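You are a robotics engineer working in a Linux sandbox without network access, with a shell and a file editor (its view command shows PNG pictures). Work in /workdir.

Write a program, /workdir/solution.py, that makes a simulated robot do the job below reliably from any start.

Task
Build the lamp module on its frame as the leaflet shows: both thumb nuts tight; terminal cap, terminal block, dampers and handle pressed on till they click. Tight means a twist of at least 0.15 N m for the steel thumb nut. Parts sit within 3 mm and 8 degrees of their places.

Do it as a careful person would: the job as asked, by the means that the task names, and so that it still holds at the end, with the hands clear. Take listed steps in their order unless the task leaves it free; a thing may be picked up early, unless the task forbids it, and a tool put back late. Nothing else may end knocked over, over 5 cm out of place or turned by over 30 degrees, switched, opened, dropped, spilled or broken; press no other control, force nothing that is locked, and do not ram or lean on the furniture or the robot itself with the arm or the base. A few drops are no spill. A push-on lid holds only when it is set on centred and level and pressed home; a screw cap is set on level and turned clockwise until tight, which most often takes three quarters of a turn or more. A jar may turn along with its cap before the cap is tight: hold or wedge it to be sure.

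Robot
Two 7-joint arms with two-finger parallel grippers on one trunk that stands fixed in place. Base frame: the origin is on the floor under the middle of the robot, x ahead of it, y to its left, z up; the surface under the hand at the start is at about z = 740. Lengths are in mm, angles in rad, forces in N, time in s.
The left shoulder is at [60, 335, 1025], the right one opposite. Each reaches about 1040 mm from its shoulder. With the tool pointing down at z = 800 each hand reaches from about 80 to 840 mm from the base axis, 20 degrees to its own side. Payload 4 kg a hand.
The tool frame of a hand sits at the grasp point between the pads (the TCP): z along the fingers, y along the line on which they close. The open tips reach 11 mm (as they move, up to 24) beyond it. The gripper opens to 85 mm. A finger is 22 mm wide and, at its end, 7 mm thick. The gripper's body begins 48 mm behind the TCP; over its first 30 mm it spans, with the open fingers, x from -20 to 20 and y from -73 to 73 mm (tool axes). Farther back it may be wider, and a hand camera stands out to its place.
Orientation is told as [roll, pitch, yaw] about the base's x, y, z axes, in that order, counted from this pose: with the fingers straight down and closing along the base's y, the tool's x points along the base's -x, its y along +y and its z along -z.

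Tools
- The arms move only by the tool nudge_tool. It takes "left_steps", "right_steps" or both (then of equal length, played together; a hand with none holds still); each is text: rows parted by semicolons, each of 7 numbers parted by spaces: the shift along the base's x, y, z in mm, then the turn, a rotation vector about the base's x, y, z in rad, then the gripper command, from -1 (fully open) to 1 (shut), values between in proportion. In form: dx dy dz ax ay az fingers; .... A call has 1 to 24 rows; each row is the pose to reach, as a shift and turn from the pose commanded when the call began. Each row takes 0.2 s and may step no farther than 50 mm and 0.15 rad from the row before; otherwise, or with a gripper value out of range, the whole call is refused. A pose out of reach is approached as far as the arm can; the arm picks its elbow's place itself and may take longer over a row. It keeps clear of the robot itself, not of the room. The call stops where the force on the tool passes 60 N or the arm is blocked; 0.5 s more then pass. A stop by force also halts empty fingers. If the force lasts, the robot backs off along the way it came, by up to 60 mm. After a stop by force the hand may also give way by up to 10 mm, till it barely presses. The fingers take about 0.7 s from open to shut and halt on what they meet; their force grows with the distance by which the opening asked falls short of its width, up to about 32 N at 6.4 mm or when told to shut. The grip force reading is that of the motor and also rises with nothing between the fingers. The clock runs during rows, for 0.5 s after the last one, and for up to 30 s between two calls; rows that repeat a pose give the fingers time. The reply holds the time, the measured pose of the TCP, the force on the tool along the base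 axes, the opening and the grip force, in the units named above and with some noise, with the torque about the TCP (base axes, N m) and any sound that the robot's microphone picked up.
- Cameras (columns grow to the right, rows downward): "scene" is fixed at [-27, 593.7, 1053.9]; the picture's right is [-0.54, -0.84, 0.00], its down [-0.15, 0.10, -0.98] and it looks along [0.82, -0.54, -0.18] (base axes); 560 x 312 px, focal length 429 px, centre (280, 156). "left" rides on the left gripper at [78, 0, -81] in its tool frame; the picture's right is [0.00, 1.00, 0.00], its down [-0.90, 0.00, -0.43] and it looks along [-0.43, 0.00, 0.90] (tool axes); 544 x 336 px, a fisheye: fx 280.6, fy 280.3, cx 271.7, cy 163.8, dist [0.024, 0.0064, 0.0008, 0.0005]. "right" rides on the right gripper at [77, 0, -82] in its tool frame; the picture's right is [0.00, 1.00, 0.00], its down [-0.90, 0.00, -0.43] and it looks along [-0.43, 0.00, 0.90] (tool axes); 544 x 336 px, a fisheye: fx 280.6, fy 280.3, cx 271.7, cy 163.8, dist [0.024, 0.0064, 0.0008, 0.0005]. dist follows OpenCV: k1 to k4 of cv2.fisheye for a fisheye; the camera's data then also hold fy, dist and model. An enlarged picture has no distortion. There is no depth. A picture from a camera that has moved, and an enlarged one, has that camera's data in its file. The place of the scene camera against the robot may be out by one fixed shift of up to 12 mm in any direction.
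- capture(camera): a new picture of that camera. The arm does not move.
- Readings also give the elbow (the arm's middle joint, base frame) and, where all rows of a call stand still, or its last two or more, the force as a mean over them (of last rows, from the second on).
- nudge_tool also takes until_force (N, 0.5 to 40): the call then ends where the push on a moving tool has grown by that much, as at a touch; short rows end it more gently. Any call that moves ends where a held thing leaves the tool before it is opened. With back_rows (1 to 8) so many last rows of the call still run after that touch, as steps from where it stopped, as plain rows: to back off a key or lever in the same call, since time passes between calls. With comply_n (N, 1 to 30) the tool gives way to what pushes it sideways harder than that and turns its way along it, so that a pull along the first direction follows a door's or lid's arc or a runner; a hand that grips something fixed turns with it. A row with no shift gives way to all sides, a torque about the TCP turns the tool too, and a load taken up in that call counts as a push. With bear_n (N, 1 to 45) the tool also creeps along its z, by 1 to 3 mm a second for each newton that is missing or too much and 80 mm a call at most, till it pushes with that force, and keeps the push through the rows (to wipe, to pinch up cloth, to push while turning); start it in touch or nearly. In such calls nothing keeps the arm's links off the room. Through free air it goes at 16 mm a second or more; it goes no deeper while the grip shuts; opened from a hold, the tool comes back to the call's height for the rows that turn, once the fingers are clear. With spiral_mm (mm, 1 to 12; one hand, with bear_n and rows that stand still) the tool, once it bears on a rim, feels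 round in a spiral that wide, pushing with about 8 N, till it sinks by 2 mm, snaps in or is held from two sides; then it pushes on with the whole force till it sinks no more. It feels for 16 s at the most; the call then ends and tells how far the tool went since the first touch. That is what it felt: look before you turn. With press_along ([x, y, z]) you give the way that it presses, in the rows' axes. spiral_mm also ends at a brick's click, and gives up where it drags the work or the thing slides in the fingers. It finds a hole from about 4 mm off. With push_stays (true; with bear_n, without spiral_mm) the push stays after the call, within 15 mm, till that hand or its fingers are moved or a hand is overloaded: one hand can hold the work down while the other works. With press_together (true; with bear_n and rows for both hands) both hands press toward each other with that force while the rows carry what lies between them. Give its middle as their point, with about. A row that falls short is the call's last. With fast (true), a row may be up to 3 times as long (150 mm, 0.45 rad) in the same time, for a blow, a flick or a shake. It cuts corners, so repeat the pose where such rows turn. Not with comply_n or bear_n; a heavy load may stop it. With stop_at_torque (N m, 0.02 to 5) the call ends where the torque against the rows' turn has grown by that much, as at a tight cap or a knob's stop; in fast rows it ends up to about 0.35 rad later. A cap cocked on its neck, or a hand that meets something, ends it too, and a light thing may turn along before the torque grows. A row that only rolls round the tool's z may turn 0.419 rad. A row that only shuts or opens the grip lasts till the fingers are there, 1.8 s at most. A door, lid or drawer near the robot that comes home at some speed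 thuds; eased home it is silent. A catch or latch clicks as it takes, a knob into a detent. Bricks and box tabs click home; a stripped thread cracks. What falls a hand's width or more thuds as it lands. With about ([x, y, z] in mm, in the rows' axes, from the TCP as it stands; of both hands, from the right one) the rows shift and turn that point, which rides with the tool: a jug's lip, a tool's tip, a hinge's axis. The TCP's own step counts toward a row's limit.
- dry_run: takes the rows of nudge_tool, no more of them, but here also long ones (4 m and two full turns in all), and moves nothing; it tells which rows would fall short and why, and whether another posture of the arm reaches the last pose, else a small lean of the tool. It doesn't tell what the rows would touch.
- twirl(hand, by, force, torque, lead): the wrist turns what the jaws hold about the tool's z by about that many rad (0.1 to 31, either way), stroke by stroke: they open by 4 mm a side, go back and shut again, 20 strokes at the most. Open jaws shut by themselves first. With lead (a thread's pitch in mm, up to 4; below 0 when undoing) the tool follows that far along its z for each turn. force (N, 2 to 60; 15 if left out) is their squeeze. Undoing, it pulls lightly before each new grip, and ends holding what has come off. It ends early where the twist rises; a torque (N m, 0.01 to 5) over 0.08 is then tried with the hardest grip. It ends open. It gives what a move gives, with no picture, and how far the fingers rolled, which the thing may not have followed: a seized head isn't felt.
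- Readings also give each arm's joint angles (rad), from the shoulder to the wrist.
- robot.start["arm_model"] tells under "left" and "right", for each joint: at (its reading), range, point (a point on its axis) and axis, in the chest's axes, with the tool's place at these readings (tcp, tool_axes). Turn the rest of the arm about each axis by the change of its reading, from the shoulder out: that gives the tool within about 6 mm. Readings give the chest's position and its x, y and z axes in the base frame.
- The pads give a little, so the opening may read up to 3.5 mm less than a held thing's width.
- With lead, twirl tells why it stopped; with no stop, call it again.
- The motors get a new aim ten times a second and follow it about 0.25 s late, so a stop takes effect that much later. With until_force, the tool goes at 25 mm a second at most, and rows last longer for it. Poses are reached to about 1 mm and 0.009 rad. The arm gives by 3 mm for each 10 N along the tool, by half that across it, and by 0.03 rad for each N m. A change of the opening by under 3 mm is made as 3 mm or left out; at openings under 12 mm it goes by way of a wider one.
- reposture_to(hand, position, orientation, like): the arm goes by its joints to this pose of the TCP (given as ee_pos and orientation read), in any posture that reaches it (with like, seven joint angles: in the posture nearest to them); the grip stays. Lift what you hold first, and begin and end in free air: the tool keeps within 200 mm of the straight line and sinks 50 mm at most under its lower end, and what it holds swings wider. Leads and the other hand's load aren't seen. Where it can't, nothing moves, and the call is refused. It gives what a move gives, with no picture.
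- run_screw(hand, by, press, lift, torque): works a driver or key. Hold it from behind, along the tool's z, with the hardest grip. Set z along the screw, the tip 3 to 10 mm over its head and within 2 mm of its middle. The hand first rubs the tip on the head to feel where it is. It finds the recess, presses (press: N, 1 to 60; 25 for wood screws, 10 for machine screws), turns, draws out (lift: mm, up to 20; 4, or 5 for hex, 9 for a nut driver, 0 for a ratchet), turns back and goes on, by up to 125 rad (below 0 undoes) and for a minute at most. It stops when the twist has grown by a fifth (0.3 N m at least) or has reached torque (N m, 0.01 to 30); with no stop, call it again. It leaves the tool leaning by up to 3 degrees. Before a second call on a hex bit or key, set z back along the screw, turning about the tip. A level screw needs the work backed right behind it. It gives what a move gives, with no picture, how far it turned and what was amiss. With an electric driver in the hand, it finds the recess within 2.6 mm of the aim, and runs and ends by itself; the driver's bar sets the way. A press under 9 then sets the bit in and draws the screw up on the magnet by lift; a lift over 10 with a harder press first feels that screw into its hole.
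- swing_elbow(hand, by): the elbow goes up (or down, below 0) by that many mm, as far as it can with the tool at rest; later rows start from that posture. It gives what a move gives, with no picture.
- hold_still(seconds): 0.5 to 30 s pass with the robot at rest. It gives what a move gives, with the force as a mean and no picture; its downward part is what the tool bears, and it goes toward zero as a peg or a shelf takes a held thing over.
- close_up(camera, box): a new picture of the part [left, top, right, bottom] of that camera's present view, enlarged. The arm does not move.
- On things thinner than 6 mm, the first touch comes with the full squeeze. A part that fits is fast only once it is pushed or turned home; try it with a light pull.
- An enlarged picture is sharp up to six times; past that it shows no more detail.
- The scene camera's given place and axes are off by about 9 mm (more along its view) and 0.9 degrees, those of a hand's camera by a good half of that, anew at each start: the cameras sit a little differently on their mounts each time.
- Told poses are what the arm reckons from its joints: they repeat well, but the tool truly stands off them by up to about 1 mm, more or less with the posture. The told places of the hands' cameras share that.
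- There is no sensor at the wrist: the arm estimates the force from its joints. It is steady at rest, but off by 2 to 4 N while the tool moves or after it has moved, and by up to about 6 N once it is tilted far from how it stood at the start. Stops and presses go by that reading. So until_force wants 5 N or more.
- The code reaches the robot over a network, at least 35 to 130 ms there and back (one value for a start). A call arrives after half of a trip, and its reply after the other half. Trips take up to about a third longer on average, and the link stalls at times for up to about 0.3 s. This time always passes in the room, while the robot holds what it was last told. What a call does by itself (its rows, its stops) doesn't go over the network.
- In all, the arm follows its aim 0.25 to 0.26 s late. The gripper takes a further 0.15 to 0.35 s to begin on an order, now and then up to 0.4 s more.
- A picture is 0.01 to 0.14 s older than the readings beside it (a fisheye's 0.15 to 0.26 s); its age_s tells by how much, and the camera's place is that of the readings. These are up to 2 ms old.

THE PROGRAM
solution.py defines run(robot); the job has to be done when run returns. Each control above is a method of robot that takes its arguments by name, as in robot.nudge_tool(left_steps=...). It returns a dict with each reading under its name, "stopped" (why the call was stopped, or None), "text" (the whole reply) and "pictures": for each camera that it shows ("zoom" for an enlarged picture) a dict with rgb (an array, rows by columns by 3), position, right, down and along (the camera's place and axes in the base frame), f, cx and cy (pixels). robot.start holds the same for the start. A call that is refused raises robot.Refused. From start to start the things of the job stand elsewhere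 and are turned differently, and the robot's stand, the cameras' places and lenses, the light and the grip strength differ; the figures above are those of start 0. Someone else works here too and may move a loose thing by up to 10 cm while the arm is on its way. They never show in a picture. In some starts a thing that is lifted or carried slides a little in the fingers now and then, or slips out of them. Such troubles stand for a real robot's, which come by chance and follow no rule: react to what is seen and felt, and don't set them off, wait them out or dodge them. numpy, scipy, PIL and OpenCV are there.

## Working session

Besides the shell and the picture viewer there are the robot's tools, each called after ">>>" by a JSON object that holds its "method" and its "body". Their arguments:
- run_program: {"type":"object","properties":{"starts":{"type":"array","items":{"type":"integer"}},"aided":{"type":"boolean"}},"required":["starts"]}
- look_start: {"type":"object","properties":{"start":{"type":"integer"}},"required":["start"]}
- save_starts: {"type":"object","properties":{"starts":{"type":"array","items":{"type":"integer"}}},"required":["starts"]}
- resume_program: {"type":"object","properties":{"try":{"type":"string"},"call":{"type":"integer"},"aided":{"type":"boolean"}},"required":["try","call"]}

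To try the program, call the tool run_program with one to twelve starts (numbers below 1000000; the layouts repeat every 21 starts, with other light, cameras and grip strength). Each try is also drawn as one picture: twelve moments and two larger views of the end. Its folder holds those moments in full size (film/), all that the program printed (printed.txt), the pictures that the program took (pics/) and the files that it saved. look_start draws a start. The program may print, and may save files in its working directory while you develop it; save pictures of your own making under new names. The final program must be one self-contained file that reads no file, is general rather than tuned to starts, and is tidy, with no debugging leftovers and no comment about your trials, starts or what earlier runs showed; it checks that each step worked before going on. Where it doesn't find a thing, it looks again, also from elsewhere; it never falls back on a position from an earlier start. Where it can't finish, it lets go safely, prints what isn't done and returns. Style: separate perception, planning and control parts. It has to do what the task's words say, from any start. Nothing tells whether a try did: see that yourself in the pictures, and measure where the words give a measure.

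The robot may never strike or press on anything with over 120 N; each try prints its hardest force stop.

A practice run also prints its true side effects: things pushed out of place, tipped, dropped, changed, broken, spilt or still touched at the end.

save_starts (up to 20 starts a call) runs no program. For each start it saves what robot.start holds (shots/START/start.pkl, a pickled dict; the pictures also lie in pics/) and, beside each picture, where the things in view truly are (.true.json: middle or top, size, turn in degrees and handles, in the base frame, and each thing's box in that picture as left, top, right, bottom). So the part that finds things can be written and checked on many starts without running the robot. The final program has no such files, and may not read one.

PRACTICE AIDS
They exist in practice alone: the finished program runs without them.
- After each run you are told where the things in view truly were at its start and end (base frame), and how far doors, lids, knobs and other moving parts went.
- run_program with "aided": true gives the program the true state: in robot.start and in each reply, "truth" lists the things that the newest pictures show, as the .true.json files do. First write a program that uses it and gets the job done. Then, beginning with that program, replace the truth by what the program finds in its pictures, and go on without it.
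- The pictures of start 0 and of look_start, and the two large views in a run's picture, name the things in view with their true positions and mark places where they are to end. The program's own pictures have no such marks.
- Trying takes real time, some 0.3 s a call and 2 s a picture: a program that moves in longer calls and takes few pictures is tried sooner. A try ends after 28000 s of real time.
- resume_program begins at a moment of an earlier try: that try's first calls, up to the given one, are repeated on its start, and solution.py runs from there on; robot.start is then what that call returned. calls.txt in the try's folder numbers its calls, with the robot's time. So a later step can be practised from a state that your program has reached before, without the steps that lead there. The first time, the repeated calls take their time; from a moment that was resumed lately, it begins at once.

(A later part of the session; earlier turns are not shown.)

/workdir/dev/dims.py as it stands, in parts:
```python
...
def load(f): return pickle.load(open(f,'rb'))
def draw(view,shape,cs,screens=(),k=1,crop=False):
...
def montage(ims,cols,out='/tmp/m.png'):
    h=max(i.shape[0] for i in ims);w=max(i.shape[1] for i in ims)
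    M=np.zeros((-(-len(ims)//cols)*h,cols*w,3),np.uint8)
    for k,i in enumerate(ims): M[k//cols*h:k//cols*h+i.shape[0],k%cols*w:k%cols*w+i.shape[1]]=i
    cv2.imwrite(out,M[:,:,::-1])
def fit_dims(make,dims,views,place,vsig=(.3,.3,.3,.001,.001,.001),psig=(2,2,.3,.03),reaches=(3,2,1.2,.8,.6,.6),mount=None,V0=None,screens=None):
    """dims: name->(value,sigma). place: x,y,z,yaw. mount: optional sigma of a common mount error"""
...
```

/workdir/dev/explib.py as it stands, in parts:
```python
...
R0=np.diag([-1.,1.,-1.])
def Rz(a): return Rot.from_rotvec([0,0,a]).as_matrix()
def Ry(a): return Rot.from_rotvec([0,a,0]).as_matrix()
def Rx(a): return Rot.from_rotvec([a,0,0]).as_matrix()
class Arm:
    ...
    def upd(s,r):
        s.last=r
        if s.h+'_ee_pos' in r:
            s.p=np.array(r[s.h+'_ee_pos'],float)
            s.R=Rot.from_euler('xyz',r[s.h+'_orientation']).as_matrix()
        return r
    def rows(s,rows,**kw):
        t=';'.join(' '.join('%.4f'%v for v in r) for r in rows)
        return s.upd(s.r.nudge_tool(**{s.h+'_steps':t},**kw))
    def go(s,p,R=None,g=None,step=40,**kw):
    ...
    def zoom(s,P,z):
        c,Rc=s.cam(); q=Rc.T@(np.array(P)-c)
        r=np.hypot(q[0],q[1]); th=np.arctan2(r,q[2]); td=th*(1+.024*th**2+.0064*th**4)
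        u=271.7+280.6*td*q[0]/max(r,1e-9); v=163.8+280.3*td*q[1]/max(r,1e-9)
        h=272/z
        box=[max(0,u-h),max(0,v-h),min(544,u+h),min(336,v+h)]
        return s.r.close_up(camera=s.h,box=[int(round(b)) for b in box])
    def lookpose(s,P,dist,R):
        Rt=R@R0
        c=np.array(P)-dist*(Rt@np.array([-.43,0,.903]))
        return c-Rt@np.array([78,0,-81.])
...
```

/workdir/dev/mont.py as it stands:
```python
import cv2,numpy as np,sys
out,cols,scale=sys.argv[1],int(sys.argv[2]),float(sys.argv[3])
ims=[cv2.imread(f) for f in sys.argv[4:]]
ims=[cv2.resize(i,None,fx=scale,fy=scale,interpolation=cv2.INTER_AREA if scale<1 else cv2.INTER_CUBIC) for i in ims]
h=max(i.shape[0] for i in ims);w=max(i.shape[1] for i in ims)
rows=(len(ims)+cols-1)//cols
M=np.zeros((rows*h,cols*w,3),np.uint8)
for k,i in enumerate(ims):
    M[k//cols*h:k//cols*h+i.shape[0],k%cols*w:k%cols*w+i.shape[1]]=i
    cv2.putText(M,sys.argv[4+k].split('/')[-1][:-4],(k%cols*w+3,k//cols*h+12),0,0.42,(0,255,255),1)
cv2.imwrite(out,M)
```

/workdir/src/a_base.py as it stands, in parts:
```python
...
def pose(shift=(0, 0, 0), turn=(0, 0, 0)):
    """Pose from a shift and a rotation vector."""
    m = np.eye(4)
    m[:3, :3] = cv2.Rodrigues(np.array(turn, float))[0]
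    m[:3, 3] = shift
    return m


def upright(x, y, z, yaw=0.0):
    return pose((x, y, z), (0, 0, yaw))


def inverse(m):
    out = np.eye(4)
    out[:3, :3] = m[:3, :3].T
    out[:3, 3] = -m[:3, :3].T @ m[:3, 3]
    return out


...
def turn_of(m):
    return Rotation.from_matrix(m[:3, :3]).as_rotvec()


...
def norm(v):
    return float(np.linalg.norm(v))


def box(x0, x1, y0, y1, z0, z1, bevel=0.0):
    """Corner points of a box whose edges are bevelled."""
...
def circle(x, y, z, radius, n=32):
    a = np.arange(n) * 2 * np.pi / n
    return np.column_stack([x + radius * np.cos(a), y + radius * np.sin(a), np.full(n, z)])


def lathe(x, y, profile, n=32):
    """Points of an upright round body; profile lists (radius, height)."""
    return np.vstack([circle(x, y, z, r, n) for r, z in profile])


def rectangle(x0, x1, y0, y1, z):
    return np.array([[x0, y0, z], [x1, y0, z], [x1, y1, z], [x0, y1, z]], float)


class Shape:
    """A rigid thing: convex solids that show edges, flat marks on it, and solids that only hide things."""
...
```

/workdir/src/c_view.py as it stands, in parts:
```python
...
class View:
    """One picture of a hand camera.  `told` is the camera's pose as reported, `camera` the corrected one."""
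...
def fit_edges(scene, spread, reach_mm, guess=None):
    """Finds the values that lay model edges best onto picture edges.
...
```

View /tmp/m.png

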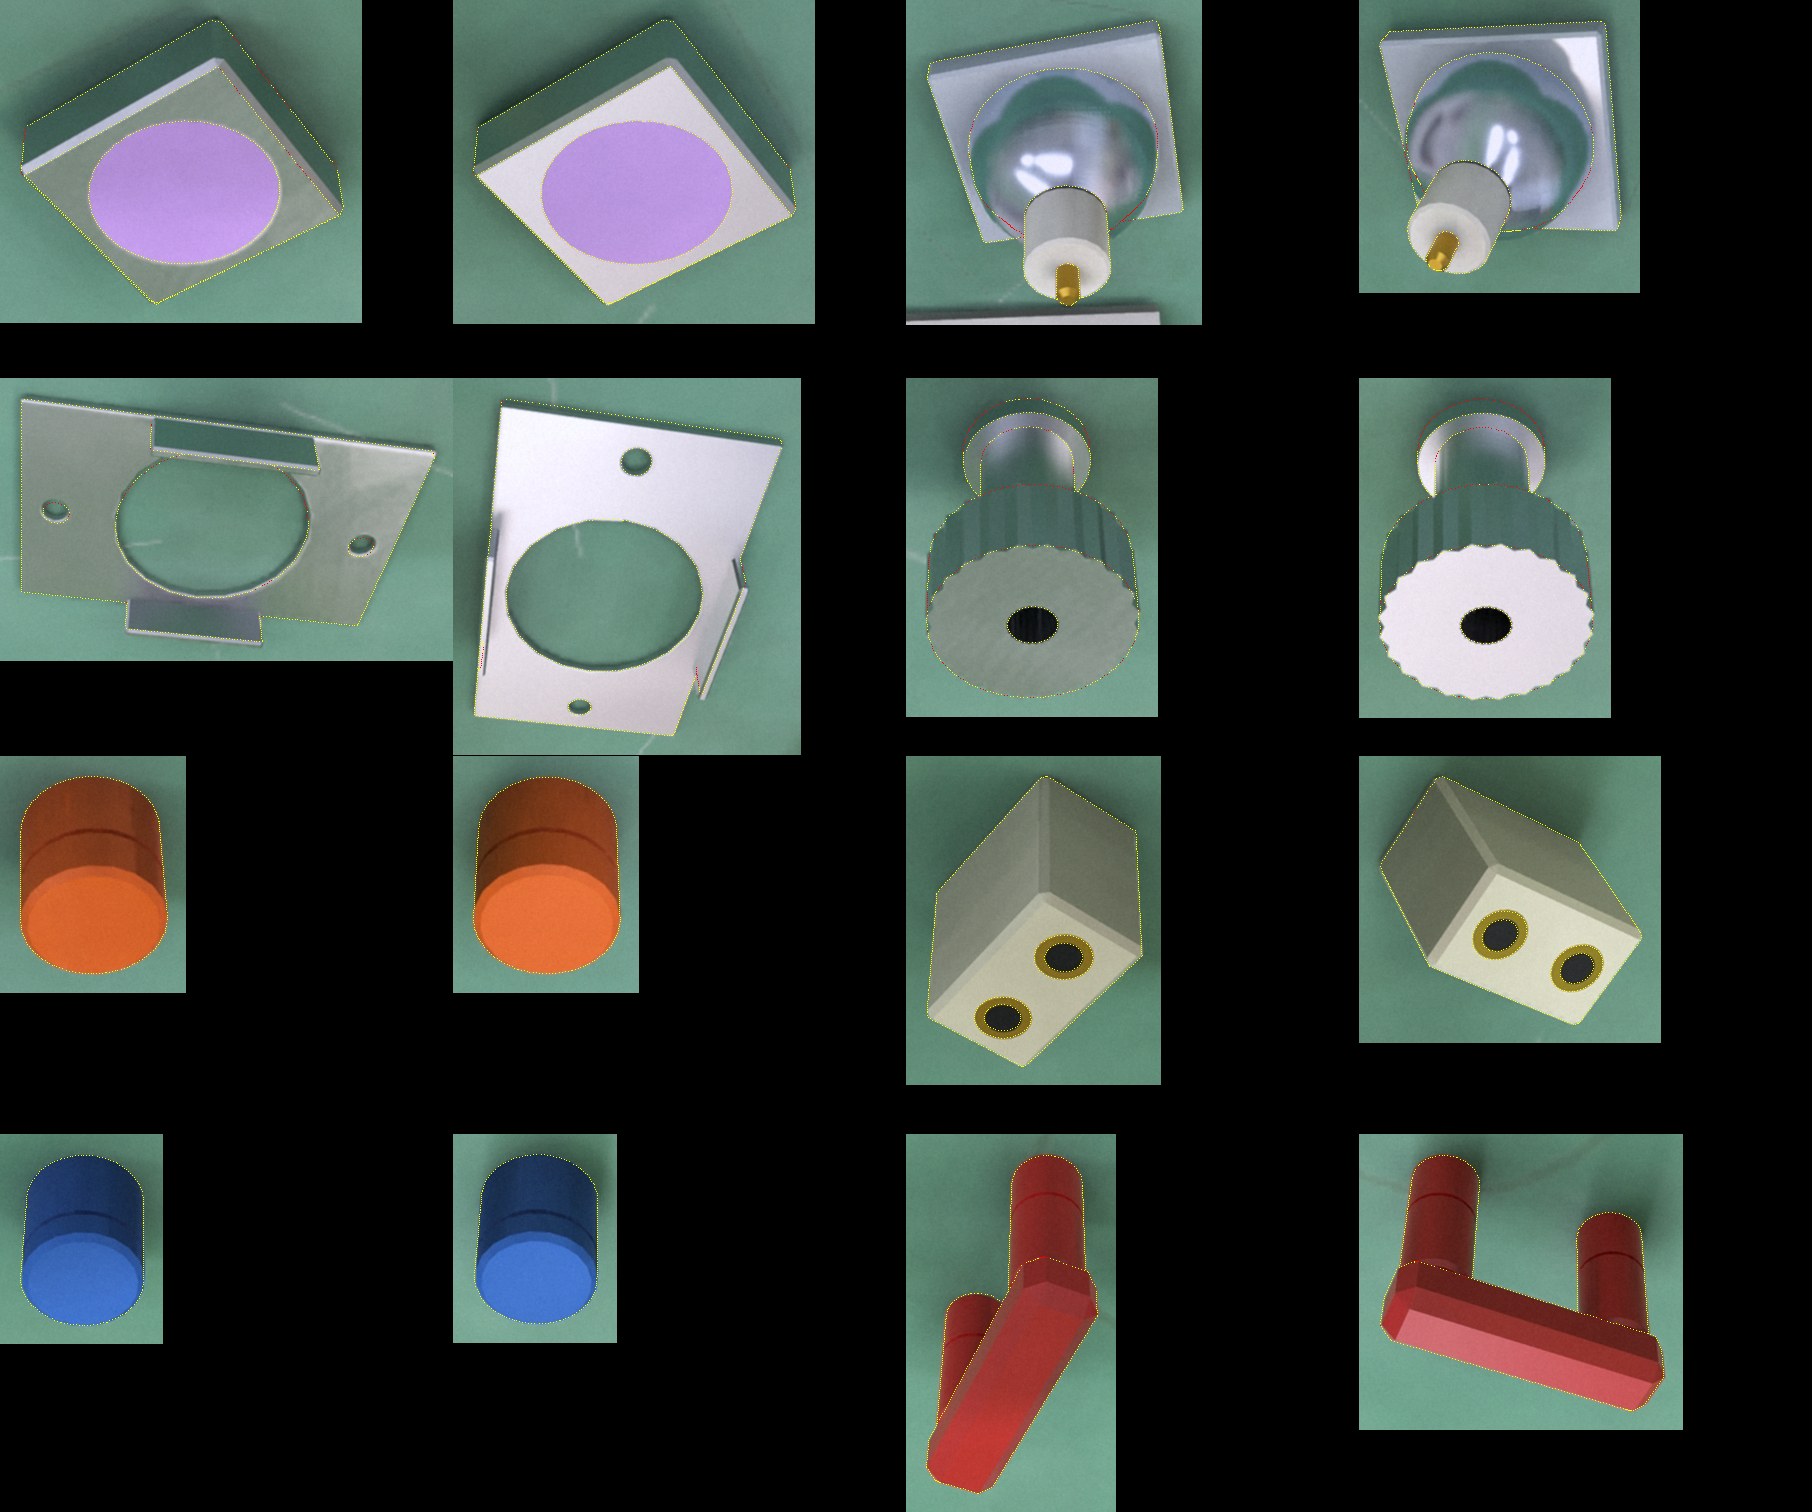

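```bash
cd /workdir
cat > dev/e4.py <<'E'
SH={'left':np.array([60,335,1025.]),'right':np.array([60,-335,1025.])}
def look(A,P,dist,yaw,pit=0,off=20,roll=0):
    u=np.array(P)-SH[A.h];u[2]=0;u/=np.linalg.norm(u)
    for lean in np.arange(0,0.9,0.03):
        R=Rot.from_rotvec(np.cross(u,[0,0,1])*lean).as_matrix()@Rz(yaw)@Ry(pit)@Rx(roll)
        p=A.lookpose(P,dist,R)+R@np.array([off,0,0])
        if np.linalg.norm(p+R@np.array([0,0,309.5])-SH[A.h])<722: break
    if p[2]<825: return look(A,P,dist+15,yaw,pit,off,roll)
    r=A.go(p,R)
    if 'short' in r['text'] or r['stopped']: print(r['text'])
    A.upd(A.r.hold_still(seconds=0.5))
def save2(A,r,n):
    v=r['pictures'][list(r['pictures'])[0]]
    v=dict(v); v['p']=A.p; v['R']=A.R; v['gap']=A.last[A.h+'_finger_gap']; v['q']=A.last[A.h+'_joint angles']
    cv2.imwrite(f'{n}.png', v['rgb'][:,:,::-1]); pickle.dump(v,open(f'{n}.pkl','wb'))
def run(robot):
    L=Arm(robot,'left'); Q=Arm(robot,'right')
    F=np.array([658,27,748.]); a=np.radians(-74); u=np.array([np.cos(a),np.sin(a),0])
    sc=robot.start['pictures']['scene']
    P=sc['position']+450*sc['along']+60*sc['right']*0; print(P)
    al=np.array(sc['along']);dn=np.array(sc['down']);rt=np.array(sc['right'])
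    # tool z along picture down, tool x along the line of sight
    Rt=np.array([al,-rt*np.sign(np.cross(al,-rt)@dn),dn]).T
    R=Rt@R0; print(Rot.from_matrix(R).as_euler('xyz'))
    P=P+30*dn
    Q.go(P,R)
    def sz(n):
        Q.upd(robot.hold_still(seconds=0.6)); print(n,Q.last['right_finger_gap'],Q.p,Q.last['right_grip_force'])
        save2(Q,robot.close_up(camera='scene',box=[195,75,365,225]),n)
    for g in (-1,-.5,0,.3,.6,.8,1):
        Q.go(P,R,g); sz('g%+.1f'%g)
    Q.go(P,R@Rz(-1.5708)); sz('side')
    save2(Q,robot.close_up(camera='scene',box=[130,0,430,230]),'sideall')
    Q.go(P+[-80,0,0],Rz(-1),-1)
    for A,B,s in((Q,L,-1),(L,Q,1)):
        B.go([400,-s*400,1000],np.eye(3))
        for i,(yaw,pit,d,roll) in enumerate([(0,0,200,0),(0,-0.5,200,0),(0,-.1,180,.35),(0,-.1,180,-.35),(1.57,0,200,0),(3.14,0,200,0),(3.14,.5,200,0),(4.7,0,200,0)]):
            look(A,F,d,s*yaw,pit,roll=roll)
            save2(A,A.zoom(F,2.6),A.h+'_f%d'%i)
        A.go([600,s*500,900],np.eye(3))
        for g in (-1,-.5,0,.3,.6,.8,1):
            A.go(A.p,None,g); A.upd(robot.hold_still(seconds=0.6)); print(g,A.last[A.h+'_finger_gap'])
            save2(A,robot.close_up(camera=A.h,box=[142,150,402,336] if g<0 else [202,170,342,320]),A.h+'_g%+.1f'%g)
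        A.go(A.p,None,-1)
E
cat dev/explib.py dev/e4.py > solution.py
```

```text
(no output)
```

>>> {"method": "run_program", "body": {"starts": [18]}}

```text
start 18: the program ran to its end; ended at 143 s after 123 calls; force stops 0; side effects: none; picture: runs/006_start18/film.png
truly, at the start (base frame, mm): lamp frame middle [658.0, 27.0, 759.0], turned -74.0 degrees; front glass middle [615.0, 191.0, 745.0], turned -55.0 degrees; vent screen middle [770.0, -110.0, 762.0], turned -8.0 degrees; vent screen middle [765.0, -144.0, 762.0], turned -8.0 degrees; reflector lamp middle [804.0, 99.0, 768.0], turned -78.0 degrees; clamp plate middle [746.0, 285.0, 747.0], turned -99.0 degrees; air duct middle [760.0, -182.0, 764.0], turned -8.0 degrees; hour counter card middle [755.0, -219.0, 762.0], turned -8.0 degrees; steel thumb nut middle [610.0, 275.0, 755.0], turned -66.0 degrees; blue damper middle [555.0, 9.0, 748.0], turned -84.0 degrees; steel thumb nut middle [673.0, 342.0, 755.0], turned -73.0 degrees; blue damper middle [578.0, -116.0, 748.0], turned -86.0 degrees; terminal cap middle [724.0, 190.0, 748.0], turned -121.0 degrees; terminal block middle [800.0, -46.0, 752.0], turned -127.0 degrees; lamp handle middle [631.0, -240.0, 759.0], turned -113.0 degrees; slotted parts holder middle [762.0, -164.0, 748.0], turned -98.0 degrees
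truly, at the end (base frame, mm): lamp frame middle [658.0, 27.0, 759.0], turned -74.0 degrees; front glass middle [615.0, 191.0, 745.0], turned -55.0 degrees; vent screen middle [770.0, -110.0, 762.0], turned -8.0 degrees; vent screen middle [765.0, -144.0, 762.0], turned -8.0 degrees; reflector lamp middle [804.0, 99.0, 768.0], turned -78.0 degrees; clamp plate middle [746.0, 285.0, 747.0], turned -99.0 degrees; air duct middle [760.0, -182.0, 764.0], turned -8.0 degrees; hour counter card middle [755.0, -219.0, 762.0], turned -8.0 degrees; steel thumb nut middle [610.0, 275.0, 755.0], turned -66.0 degrees; blue damper middle [555.0, 9.0, 748.0], turned -84.0 degrees; steel thumb nut middle [673.0, 342.0, 755.0], turned -73.0 degrees; blue damper middle [578.0, -116.0, 748.0], turned -86.0 degrees; terminal cap middle [724.0, 190.0, 748.0], turned -121.0 degrees; terminal block middle [800.0, -46.0, 752.0], turned -127.0 degrees; lamp handle middle [631.0, -240.0, 759.0], turned -113.0 degrees
[ 509.36  -333.55  1016.925]
[-8.67184806e-06 -4.02249047e-01 -1.93155292e+00]
g-1.0 85.2 [ 505.1 -344.2  988.6] 0.1
g-0.5 64.0 [ 504.8 -345.   989.4] 0.0
g+0.0 42.0 [ 505.2 -344.   989.6] 0.1
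g+0.3 30.0 [ 504.9 -345.   988.3] 0.0
g+0.6 17.2 [ 506.1 -344.6  990.1] 0.0
g+0.8 8.4 [ 505.1 -344.2  988.6] 0.1
g+1.0 0.0 [ 504.8 -345.2  989.7] 28.2
side 0.0 [ 505.3 -343.8  989.4] 28.0
-1 85.2
-0.5 64.3
0 42.4
0.3 30.0
0.6 17.2
0.8 8.4
1 0.0
-1 85.2
-0.5 64.3
0 42.4
0.3 30.4
0.6 17.2
0.8 8.4
1 0.0
```

```bash
cd /workdir/runs/006_start18; python3 ../../dev/mont.py /tmp/m.png 3 1 g-1.0.png g+0.0.png g+0.6.png g+1.0.png side.png sideall.png;  python3 ../../dev/mont.py /tmp/m2.png 4 0.75 left_g-1.0.png left_g+0.0.png left_g+0.6.png left_g+1.0.png
```

```text
(no output)
```

View /tmp/m.png

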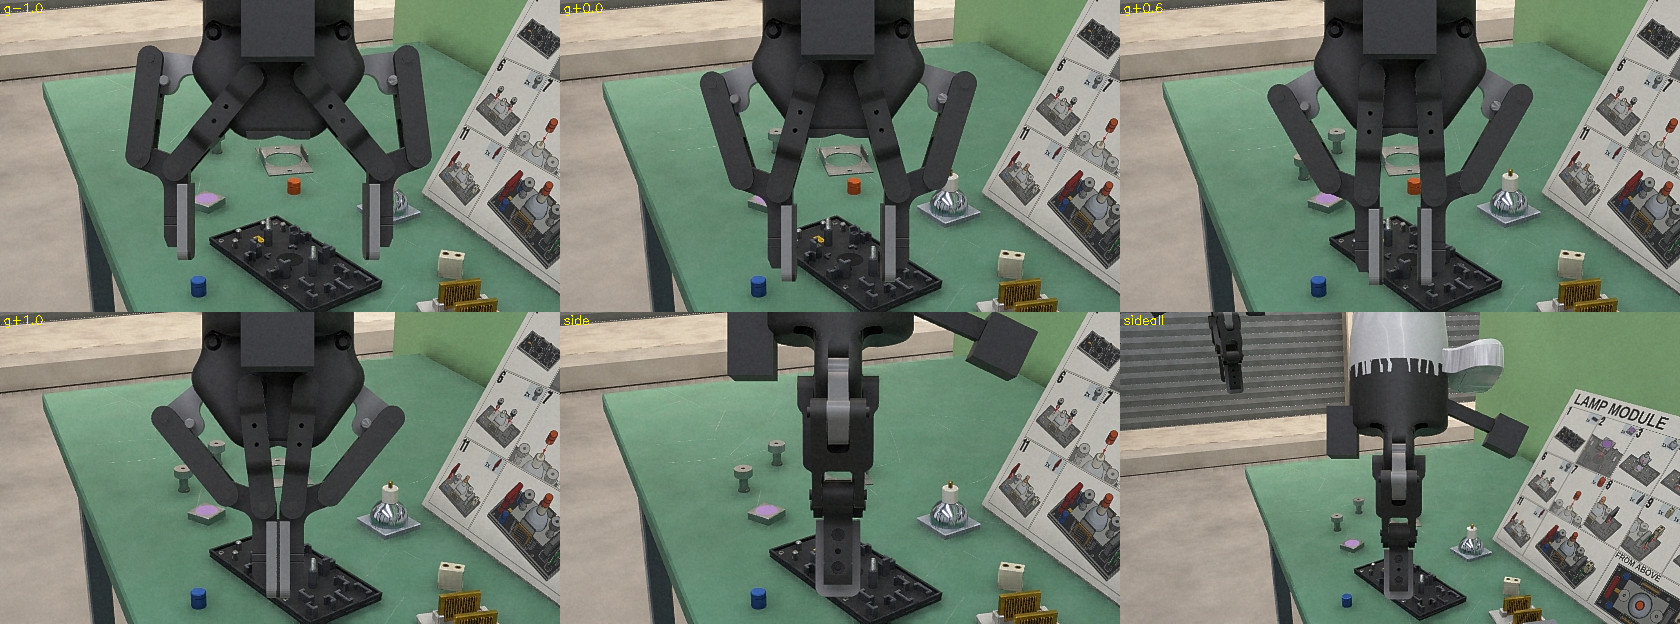

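View /tmp/m2.png

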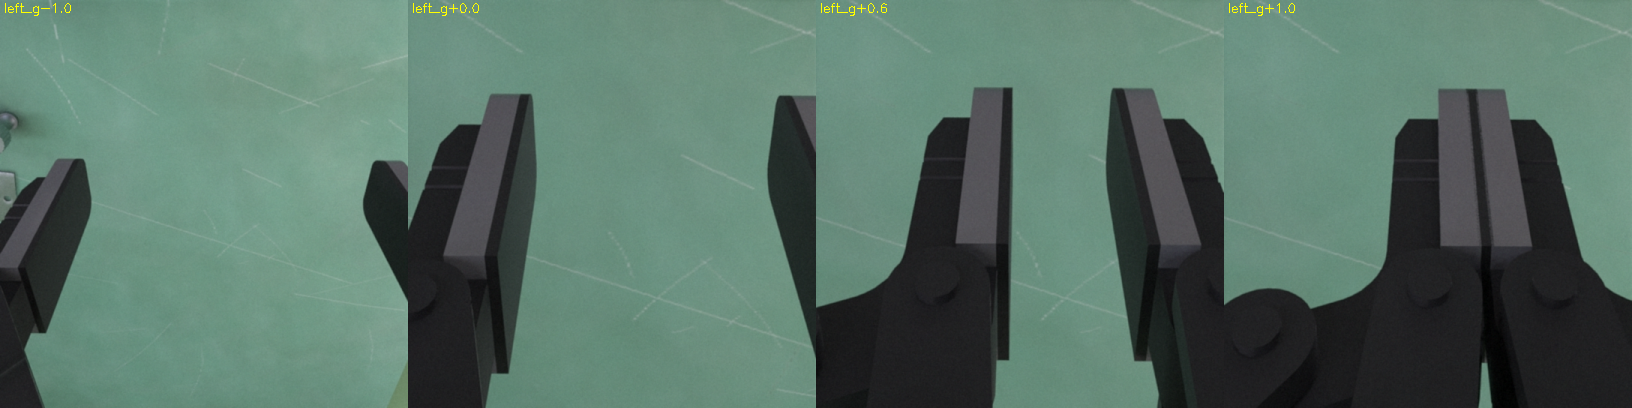

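```bash
cd /workdir
cat > src/b_models.py <<'E'


# ======================================================================================================
# What the things look like.  Each has its origin under its middle; the frame has it under the lamp's place.
# ======================================================================================================

BOTH = (-1, 1)
FLOOR = 6.0
STUDS = [(-38, 0), (38, 0)]


def slot_guides(x, y, half_long, half_short, top, along_x):
    boxes = []
    for s in BOTH:
        walls = [(s * half_long, s * (half_long + 2.5), -half_short - 2.5, half_short + 2.5)]
        walls += [(s * (half_long - 3.5), s * half_long, q * half_short, q * (half_short + 2.5)) for q in BOTH]
        for u0, u1, v0, v1 in walls:
            if not along_x:
                u0, u1, v0, v1 = v0, v1, u0, u1
            boxes.append(box(x + u0, x + u1, y + v0, y + v1, FLOOR, top))
    return boxes


def corner_guides(half, arm, top):
    return [wall for s in BOTH for q in BOTH
            for wall in (box(s * half, s * (half + 2.5), q * (half - arm), q * (half + 2.5), FLOOR, top),
                         box(s * (half - arm), s * half, q * half, q * (half + 2.5), FLOOR, top))]


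def frame_shape():
    solids = [box(-84, 91, s * 42.5, s * 45, FLOOR, 9.4) for s in BOTH]
    solids += [box(x, x + 2.5, -42.5, 42.5, FLOOR, 9.4) for x in (-84, 88.5)]
    for x, y in STUDS:
        solids += [lathe(x, y, [(4.45, FLOOR), (4.45, 25.1)], 20), lathe(x, y, [(2.5, 25.1), (2.5, 36.5), (1.5, 38)], 20)]
    solids += [lathe(x, s * y, [(2.97, FLOOR), (2.97, 14.6), (2, 16)], 20) for x, y in ((-70, 16), (-54, 31)) for s in BOTH]
    marks = [circle(x, s * 35, FLOOR + 0.15, 2.94, 20) for x in (-75, 40) for s in BOTH]
    marks += [rectangle(-61.1, -46.9, -3.55, 3.55, FLOOR + 0.05), circle(0, 0, FLOOR + 0.05, 13.93)]
    hidden = [box(-84, 91, -45, 45, 0, FLOOR - 0.2)] + corner_guides(16.6, 4.2, 9.5) + corner_guides(26.6, 5.5, 25.5)
    hidden += [box(s * 20.3, s * 26.6, q * 20.3, q * 26.6, FLOOR, 19) for s in BOTH for q in BOTH]
    hidden += slot_guides(0, 35.5, 20.6, 3.1, 16.5, True) + slot_guides(0, -35.5, 20.6, 3.1, 16.5, True)
    hidden += slot_guides(56, 0, 22.6, 6.1, 15.5, False) + slot_guides(76, 20, 12.6, 8.1, 12.5, False)
    hidden += slot_guides(76, -20, 11.6, 3.1, 15.5, False)
    return Shape(solids, marks, hidden)


FRAME = frame_shape()
E
cat > dev/cal1.py <<'E'
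exec(open('/workdir/dev/dims.py').read()); exec(open('/workdir/src/b_models.py').read())
ML,MR=load('/tmp/mounts18.pkl')
out={}
from scipy.optimize import least_squares
for h in('left','right'):
    pics=[load(f'runs/006_start18/{h}_f{i}.pkl') for i in range(8)]
    F0=upright(657.8,26.2,739.3,-1.299)@upright(-3.5,0,0)
    cs=[]
    for p in pics:
        v=View(p,ML if h=='left' else np.eye(4)); c0=inverse(v.camera)@F0
        best=None
        for g in ([(0,0,0)] if h=='left' else itertools.product((-4,0,4),(-4,0,4),(-5,5))):
            sc=lambda x:[(v,FRAME,pose(x[:3])@c0@pose((0,0,0),x[3:]),())]
            x,s=fit_edges(sc,[6,6,6,.02,.02,.02],3,[*g,0,0,0])
            if best is None or s[0]>best[0]: best=(s[0],sc(x)[0][2])
            if s[0]>.75: break
        cs.append(best[1]); print(h,round(best[0],2),end=' ')
    T=[View(p).told for p in pics]
    def res(x,w=True):
        r=[]
        for t,c in zip(T,cs):
            e=inverse(F0@pose(x[6:9],(0,0,x[9])))@t@pose(x[:3],x[3:6])@c
            r.append(np.r_[e[:3,3],turn_of(e)*(200 if w else 1000)])
        return np.concatenate(r)
    r=least_squares(res,np.zeros(10)); print(); print(r.x.round(4),(F0@pose(r.x[6:9]))[:3,3]); print(res(r.x,False).reshape(-1,6).round(2))
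    out[h]=pose(r.x[:3],r.x[3:6])
    for p,t in zip(pics,T):
        tool=np.eye(4);tool[:3,:3]=p['R']@np.diag([-1,1,-1]);tool[:3,3]=p['p']; m=inverse(tool)@t; print(m[:3,3].round(2),turn_of(m).round(4),p['age_s'])
pickle.dump(out,open('/tmp/mounts18b.pkl','wb'))
E
time python3 dev/cal1.py
```

```text
left 0.8 left 0.83 left 0.73 left 0.8 left 0.79 left 0.79 left 0.77 left 0.79 
[-6.1830e+00 -2.4026e+00  7.2314e+00 -2.1000e-03 -5.6000e-03 -4.4000e-03
  2.5100e-02 -7.3000e-03  1.2479e+00  8.0000e-04] [656.86011089  29.54538638 740.54786145]
[[-0.03 -0.29  0.46  1.52  1.15  0.35]
 [ 0.03  0.23  0.    1.65 -0.84 -0.8 ]
 [-0.02  0.22 -0.14  1.08 -2.14 -1.8 ]
 [-0.33 -0.24  0.57 -1.66  1.54  0.57]
 [ 0.14  0.08 -0.25  1.27 -3.27 -0.85]
 [ 0.22  0.05  0.24 -1.14 -7.05  1.92]
 [-0.08  0.01 -0.61  1.66  2.91  1.34]
 [ 0.07 -0.07 -0.28 -1.74 -0.81 -0.74]]
[ 77.    -0.66 -81.4 ] [-0.3506 -0.349   1.5424] 0.227
[ 76.8   -0.54 -81.28] [-0.3491 -0.3492  1.5429] 0.229
[ 76.72  -0.61 -81.13] [-0.35   -0.3506  1.5421] 0.221
[ 76.95  -0.61 -81.44] [-0.3495 -0.3489  1.5425] 0.22
[ 76.7   -0.89 -81.1 ] [-0.3486 -0.3485  1.542 ] 0.237
[ 76.66  -0.62 -81.13] [-0.3491 -0.3492  1.5435] 0.244
[ 76.53  -0.81 -81.29] [-0.3477 -0.3475  1.5439] 0.222
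[ 77.04  -0.72 -81.17] [-0.3483 -0.3483  1.5436] 0.24
right 0.81 right 0.84 right 0.58 right 0.74 right 0.78 right 0.79 right 0.8 right 0.81 
[ 2.21520e+00  2.56300e-01 -1.10942e+01  2.60000e-03  2.00000e-04
  1.40000e-03  4.59000e-02 -5.76200e-01 -2.32200e-01 -1.10000e-03] [656.31765368  29.37259869 739.06775292]
[[-0.58  0.25 -0.31  1.63  3.    1.14]
 [ 0.45  0.78 -0.15 -1.8   1.64 -0.42]
 [ 1.24 -2.35  2.98  1.64 -4.71 -5.18]
 [-0.14  0.42 -0.25 -3.3   2.64  0.22]
 [-0.25  0.06 -0.64 -3.41  1.26  0.5 ]
 [-0.37  0.   -0.15 -5.74 -4.56  2.81]
 [ 0.5   0.54 -0.77  2.18  3.12  0.45]
 [-0.86  0.28 -0.71 -0.21 -1.45  0.49]]
[ 76.26   0.62 -81.13] [-0.3495 -0.3497  1.542 ] 0.206
[ 76.25   0.63 -81.4 ] [-0.3489 -0.3504  1.5425] 0.189
[ 76.4    0.88 -81.15] [-0.3492 -0.3481  1.5427] 0.199
[ 76.52   0.57 -81.27] [-0.3494 -0.3487  1.5434] 0.198
[ 76.61   0.64 -81.22] [-0.3493 -0.3482  1.5425] 0.202
[ 76.39   0.9  -81.09] [-0.3496 -0.3482  1.5424] 0.209
[ 76.55   0.58 -80.87] [-0.3478 -0.3503  1.5429] 0.201
[ 76.26   0.78 -81.15] [-0.3475 -0.35    1.5417] 0.185
real	0m4.391s
user	0m4.404s
sys	0m0.089s
```

```bash
cd /workdir && cat > dev/dfing.py <<'E'
exec(open('/workdir/dev/dims.py').read()); exec(open('/workdir/src/b_models.py').read())
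M=load('/tmp/mounts18b.pkl')
def finger(s,y,tip,w,L,t,cr,rw,rt,r0,rc,sl):
    arc=[(q*(w-cr+cr*np.cos(a)),tip-cr+cr*np.sin(a)) for q in BOTH for a in np.linspace(0,np.pi/2,5)]+[(q*w,tip-L) for q in BOTH]
    pad=np.array([(x,s*(y+d),z) for x,z in arc for d in(0,t)])
    rib=np.array([(q*rw,s*(y+d),z) for q in BOTH for d,z in((t,tip-r0),(rt-rc,tip-r0),(rt,tip-r0-rc*1.5),(rt,tip-36),(t,tip-36))])
    link=box(-15,15,s*(y+1),s*(y+32),tip-L-1,tip-70)
    return pad,rib,link
ims=[]
for h in('left','right'):
  pics=[load(f'runs/006_start18/{h}_g{g:+.1f}.pkl') for g in(-1,-.5,0,.3,.6,.8,1)]
  mt=[]
  for p in pics:
    tool=np.eye(4);tool[:3,:3]=p['R']@np.diag([-1,1,-1]);tool[:3,3]=p['p']; mt.append(inverse(tool)@View(p).told)
  m0=pose(np.mean([m[:3,3] for m in mt],0),np.mean([turn_of(m) for m in mt],0))
  for p in pics:
    v=View(p); v.camera=m0@M[h]; gap=p['gap']
    def make(ya,yb,tip,x0,w,L,t,cr,rw,rt,r0,rc):
        a=finger(-1,ya,tip,w,L,t,cr,rw,rt,r0,rc,0);b=finger(1,yb,tip,w,L,t,cr,rw,rt,r0,rc,0)
        sh=np.array([x0,0,0])
        return dict(solids=[a[0]+sh,a[1]+sh,b[0]+sh,b[1]+sh],hidden=[a[2],b[2]])
    tip=-33+np.sqrt(57**2-(gap/2-6)**2)
    print(h,gap,round(tip,2),end=' ')
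    dims=dict(ya=(gap/2,1),yb=(gap/2,1),tip=(tip,1.5),x0=(0,.5),w=(11,.01),L=(37.5,.3),t=(6.5,.5),cr=(4,1),rw=(7.5,.01),rt=(13,1),r0=(6,1),rc=(2,.5))
    sh,cs,V,dd=fit_dims(make,dims,[v],[0,0,0,0],psig=[1e-4]*4,vsig=[1e-5]*6,reaches=(2,2,1.2,1.2,.8,.6,.6))
    ims.append(draw(v,sh,cs[0]))
montage([ims[k] for k in(2,4,11)],3)
E
time python3 dev/dfing.py | grep -v ^place | sed 's/([0-9.]*)//g'
```

```text
left 85.2 10.7 ya=42.64 yb=43.06 tip=11.79 x0=-0.41 w=11.00 L=37.47 t=6.64 cr=4.86 rw=7.50 rt=13.13 r0=7.06 rc=2.43
left 64.3 17.65 ya=32.10 yb=32.54 tip=18.79 x0=-0.42 w=11.00 L=37.41 t=6.63 cr=4.77 rw=7.50 rt=13.14 r0=7.08 rc=2.41
left 42.4 21.94 ya=21.06 yb=21.45 tip=23.22 x0=-0.40 w=11.00 L=37.48 t=6.63 cr=4.73 rw=7.50 rt=13.36 r0=7.14 rc=2.41
left 30.4 23.25 ya=15.04 yb=15.39 tip=24.36 x0=-0.16 w=11.00 L=37.51 t=6.56 cr=4.92 rw=7.50 rt=13.32 r0=7.26 rc=2.39
left 17.2 23.94 ya=8.57 yb=8.84 tip=24.89 x0=0.00 w=11.00 L=37.47 t=6.53 cr=5.00 rw=7.50 rt=13.26 r0=7.32 rc=2.42
left 8.4 23.97 ya=4.15 yb=4.52 tip=25.08 x0=-0.20 w=11.00 L=37.45 t=6.60 cr=4.81 rw=7.50 rt=13.39 r0=7.17 rc=2.43
left 0.0 23.68 ya=-0.88 yb=-0.60 tip=23.07 x0=0.18 w=11.00 L=37.58 t=6.37 cr=3.25 rw=7.50 rt=13.16 r0=6.04 rc=2.41
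right 85.2 10.7 ya=42.70 yb=42.54 tip=12.13 x0=-0.53 w=11.00 L=37.29 t=6.61 cr=4.73 rw=7.50 rt=13.04 r0=7.12 rc=2.35
right 64.3 17.65 ya=32.18 yb=32.06 tip=19.07 x0=-0.48 w=11.00 L=37.27 t=6.58 cr=4.72 rw=7.50 rt=13.11 r0=7.10 rc=2.40
right 42.4 21.94 ya=21.25 yb=21.08 tip=23.66 x0=-0.65 w=11.00 L=37.38 t=6.62 cr=4.62 rw=7.50 rt=13.30 r0=7.14 rc=2.43
right 30.0 23.28 ya=15.25 yb=15.08 tip=25.00 x0=-0.71 w=11.00 L=37.31 t=6.63 cr=4.51 rw=7.50 rt=13.36 r0=7.05 rc=2.47
right 17.2 23.94 ya=8.71 yb=8.56 tip=25.39 x0=-0.45 w=11.00 L=37.28 t=6.57 cr=4.73 rw=7.50 rt=13.33 r0=7.12 rc=2.45
right 8.4 23.97 ya=4.34 yb=4.21 tip=25.45 x0=-0.48 w=11.00 L=37.27 t=6.55 cr=4.60 rw=7.50 rt=13.35 r0=7.09 rc=2.42
right 0.0 23.68 ya=0.36 yb=0.47 tip=24.75 x0=-0.12 w=11.00 L=37.33 t=5.21 cr=4.93 rw=7.50 rt=12.01 r0=7.28 rc=2.43
real	0m1.931s
user	0m2.011s
sys	0m0.107s
```

View /tmp/m.png

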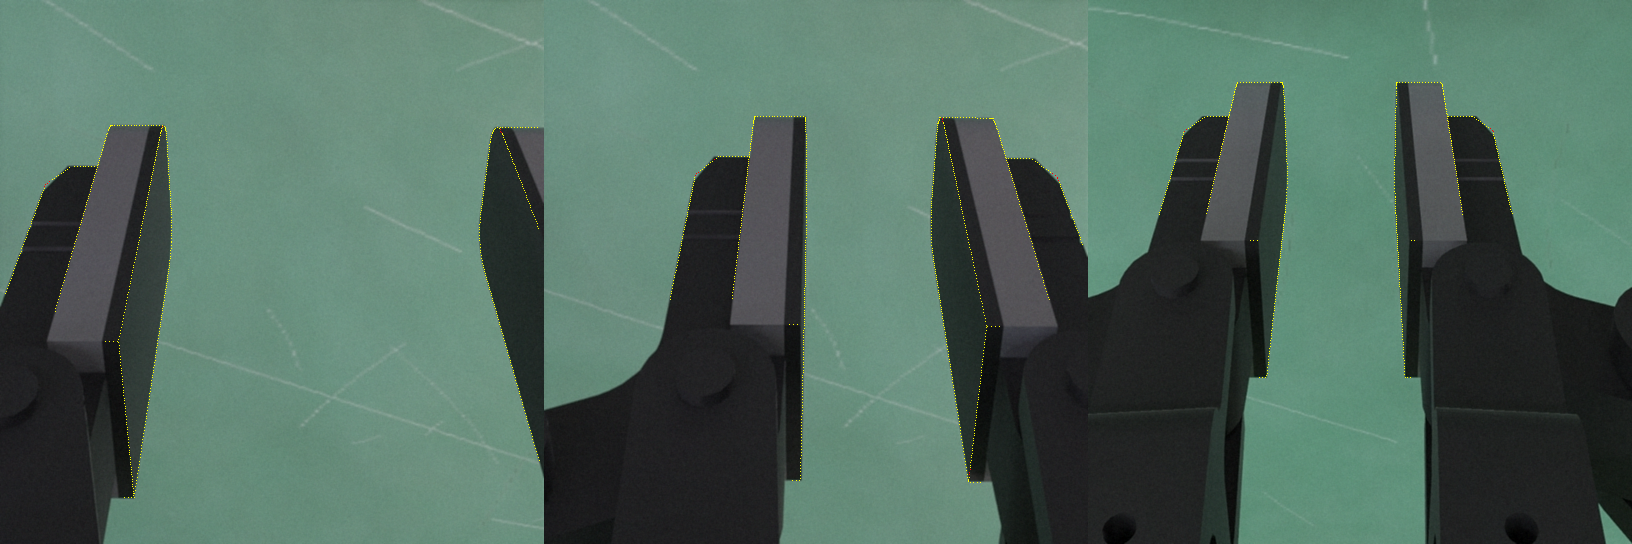

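```bash
cd /workdir
cat > dev/e5.py <<'E'
def run(robot):
    L=Arm(robot,'left')
    L.go([600,150,860],np.eye(3),1)
    def rep(n,c):
        r=L.last; print(n,'t',r['t'],(L.p-c).round(2),r['left_orientation'],r['left_ft_force'],r['stopped'])
    c=L.p.copy(); rep('start',c)
    for i in range(3): L.upd(robot.hold_still(seconds=.5)); rep('hold',c)
    for d in ([0,0,0],[0,0,0],[.3,0,0],[.3,0,0],[-.3,0,0],[-.3,0,0],[0,.5,0],[0,.5,0],[0,-1,0],[0,0,-1],[0,0,-10],[0,0,-10],[0,0,21],[10,0,0],[-10,0,0],[0,20,0],[0,-20,0],[0,0,0]):
        c=c+d; L.rows([d+[0,0,0,1]]); rep(str(d),c)
        L.upd(robot.hold_still(seconds=.5)); rep('   hold',c)
    # push the frame's left end towards the robot
    L.go([660,110,830]); L.go([690,110,830]); L.go([690,110,768])
    c=L.p.copy()
    for i in range(8):
        L.rows([[-1*(k+1),0,0,0,0,0,1] for k in range(5)],until_force=25); rep('push',c)
    print(L.last['text'])
    L.go(L.p+[5,0,0]); L.go(L.p+[0,0,60])
    L.go([560,110,775])
    L.rows([[0,0,-2*(k+1),0,0,0,1] for k in range(12)],until_force=8); print(L.last['text'])
    L.rows([[0,0,0,0,0,0,1]]); rep('zero',0)
    L.rows([[0,0,10,0,0,0,1]]); rep('up10',0)
    L.go(L.p+[0,0,60])
E
cat dev/explib.py dev/e5.py > solution.py
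```

```text
(no output)
```

>>> {"method": "run_program", "body": {"starts": [18]}}

```text
start 18: the program ran to its end; ended at 64 s after 58 calls; force stops 0; side effects: none; picture: runs/007_start18/film.png
truly, at the start (base frame, mm): lamp frame middle [658.0, 27.0, 759.0], turned -74.0 degrees; front glass middle [615.0, 191.0, 745.0], turned -55.0 degrees; vent screen middle [770.0, -110.0, 762.0], turned -8.0 degrees; vent screen middle [765.0, -144.0, 762.0], turned -8.0 degrees; reflector lamp middle [804.0, 99.0, 768.0], turned -78.0 degrees; clamp plate middle [746.0, 285.0, 747.0], turned -99.0 degrees; air duct middle [760.0, -182.0, 764.0], turned -8.0 degrees; hour counter card middle [755.0, -219.0, 762.0], turned -8.0 degrees; steel thumb nut middle [610.0, 275.0, 755.0], turned -66.0 degrees; blue damper middle [555.0, 9.0, 748.0], turned -84.0 degrees; steel thumb nut middle [673.0, 342.0, 755.0], turned -73.0 degrees; blue damper middle [578.0, -116.0, 748.0], turned -86.0 degrees; terminal cap middle [724.0, 190.0, 748.0], turned -121.0 degrees; terminal block middle [800.0, -46.0, 752.0], turned -127.0 degrees; lamp handle middle [631.0, -240.0, 759.0], turned -113.0 degrees; slotted parts holder middle [762.0, -164.0, 748.0], turned -98.0 degrees
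truly, at the end (base frame, mm): lamp frame middle [657.0, 27.0, 759.0], turned -74.0 degrees; front glass middle [615.0, 191.0, 745.0], turned -55.0 degrees; vent screen middle [770.0, -110.0, 762.0], turned -8.0 degrees; vent screen middle [765.0, -144.0, 762.0], turned -8.0 degrees; reflector lamp middle [804.0, 99.0, 768.0], turned -78.0 degrees; clamp plate middle [746.0, 285.0, 747.0], turned -99.0 degrees; air duct middle [760.0, -182.0, 764.0], turned -8.0 degrees; hour counter card middle [755.0, -219.0, 762.0], turned -8.0 degrees; steel thumb nut middle [610.0, 275.0, 755.0], turned -66.0 degrees; blue damper middle [555.0, 9.0, 748.0], turned -84.0 degrees; steel thumb nut middle [673.0, 342.0, 755.0], turned -73.0 degrees; blue damper middle [578.0, -116.0, 748.0], turned -86.0 degrees; terminal cap middle [724.0, 190.0, 748.0], turned -121.0 degrees; terminal block middle [800.0, -46.0, 752.0], turned -127.0 degrees; lamp handle middle [631.0, -240.0, 759.0], turned -113.0 degrees; slotted parts holder middle [762.0, -164.0, 748.0], turned -98.0 degrees
0.002] [0.5, -1.2, 0.1] None
push t 44.3 [-1.2  0.  -0.3] [-0.005, -0.012, 0.003] [3.6, -1.2, 8.0] None
push t 45.9 [-6.4  0.1  0.1] [-0.004, -0.012, 0.003] [4.1, -1.7, 8.7] None
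push t 47.5 [-10.5   0.3  -0.2] [-0.004, -0.014, 0.003] [4.6, -1.4, 8.1] None
push t 49.1 [-16.1   0.4  -0.1] [-0.004, -0.014, 0.005] [5.3, -2.0, 9.0] None
push t 50.7 [-20.2   0.3  -0.2] [-0.004, -0.016, 0.005] [4.1, -1.6, 8.9] None
push t 52.3 [-25.9   0.2  -0.6] [-0.004, -0.012, 0.003] [4.8, -2.0, 7.4] None
push t 53.9 [-30.2   0.7   0.2] [-0.005, -0.012, 0.005] [4.3, -1.2, 7.3] None
push t 55.5 [-36.1   0.7   0.3] [-0.005, -0.012, 0.005] [4.3, -1.0, 6.0] None
t: 55.5
left_ee_pos: [654.9, 110.7, 775.0]
left_orientation: [-0.005, -0.012, 0.005]
left_ft_force: [4.3, -1.0, 6.0]
left_ft_torque: [0.07, 0.02, -0.06]
left_finger_gap: 0.0
left_grip_force: 28.4
left_joint angles: [0.147, 1.082, -0.49, 1.066, 0.489, 1.086, 2.508]
left_elbow: [427.0, 282.0, 1225.1]
right_ee_pos: [513.7, -175.9, 1041.0]
right_orientation: [0.0, 0.002, -0.002]
right_ft_force: [0.3, 0.1, 0.1]
right_ft_torque: [0.04, 0.02, -0.03]
right_finger_gap: 85.2
right_grip_force: 0.1
right_joint angles: [-0.099, 0.513, -0.719, 1.323, 0.332, 1.428, 2.539]
right_elbow: [261.0, -357.1, 1394.1]
left joints allow a turn about the tool's z of: [0.698, -6.283]
chest position: [-0.0, -0.1, 1024.9]
chest axes: [[1.0, 0.0, 0.0001], [0.0, 1.0, 0.0], [-0.0001, 0.0, 1.0]]
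t: 61.4
left_ee_pos: [559.4, 110.1, 764.5]
left_orientation: [0.0, 0.0, 0.004]
left_ft_force: [-1.3, -1.8, 2.3]
left_ft_torque: [0.36, -0.02, -0.14]
left_finger_gap: 0.0
left_grip_force: 28.8
left_joint angles: [0.155, 0.935, -0.464, 1.466, 0.496, 0.859, 2.356]
left_elbow: [394.1, 284.0, 1277.0]
right_ee_pos: [513.8, -175.9, 1041.0]
right_orientation: [0.0, 0.002, -0.002]
right_ft_force: [-0.2, 0.9, -0.4]
right_ft_torque: [-0.13, -0.04, 0.03]
right_finger_gap: 85.2
right_grip_force: 0.0
right_joint angles: [-0.099, 0.513, -0.719, 1.323, 0.332, 1.428, 2.539]
right_elbow: [261.0, -357.1, 1394.1]
left joints allow a turn about the tool's z of: [1.047, -6.283]
chest position: [0.1, -0.1, 1024.9]
chest axes: [[1.0, 0.0, 0.0], [0.0, 1.0, 0.0], [0.0, 0.0, 1.0]]
stopped in row 9 (left hand): the force on the tool changed by as much as was asked; the commanded pose now lies on the row's line, as far along as the tool got
zero t 62.2 [559.8 110.1 764.5] [-0.002, 0.0, 0.004] [-0.8, -1.9, 1.1] None
up10 t 63.0 [560.3 110.2 774.1] [-0.002, -0.002, 0.004] [-1.0, 0.0, 0.0] None
```

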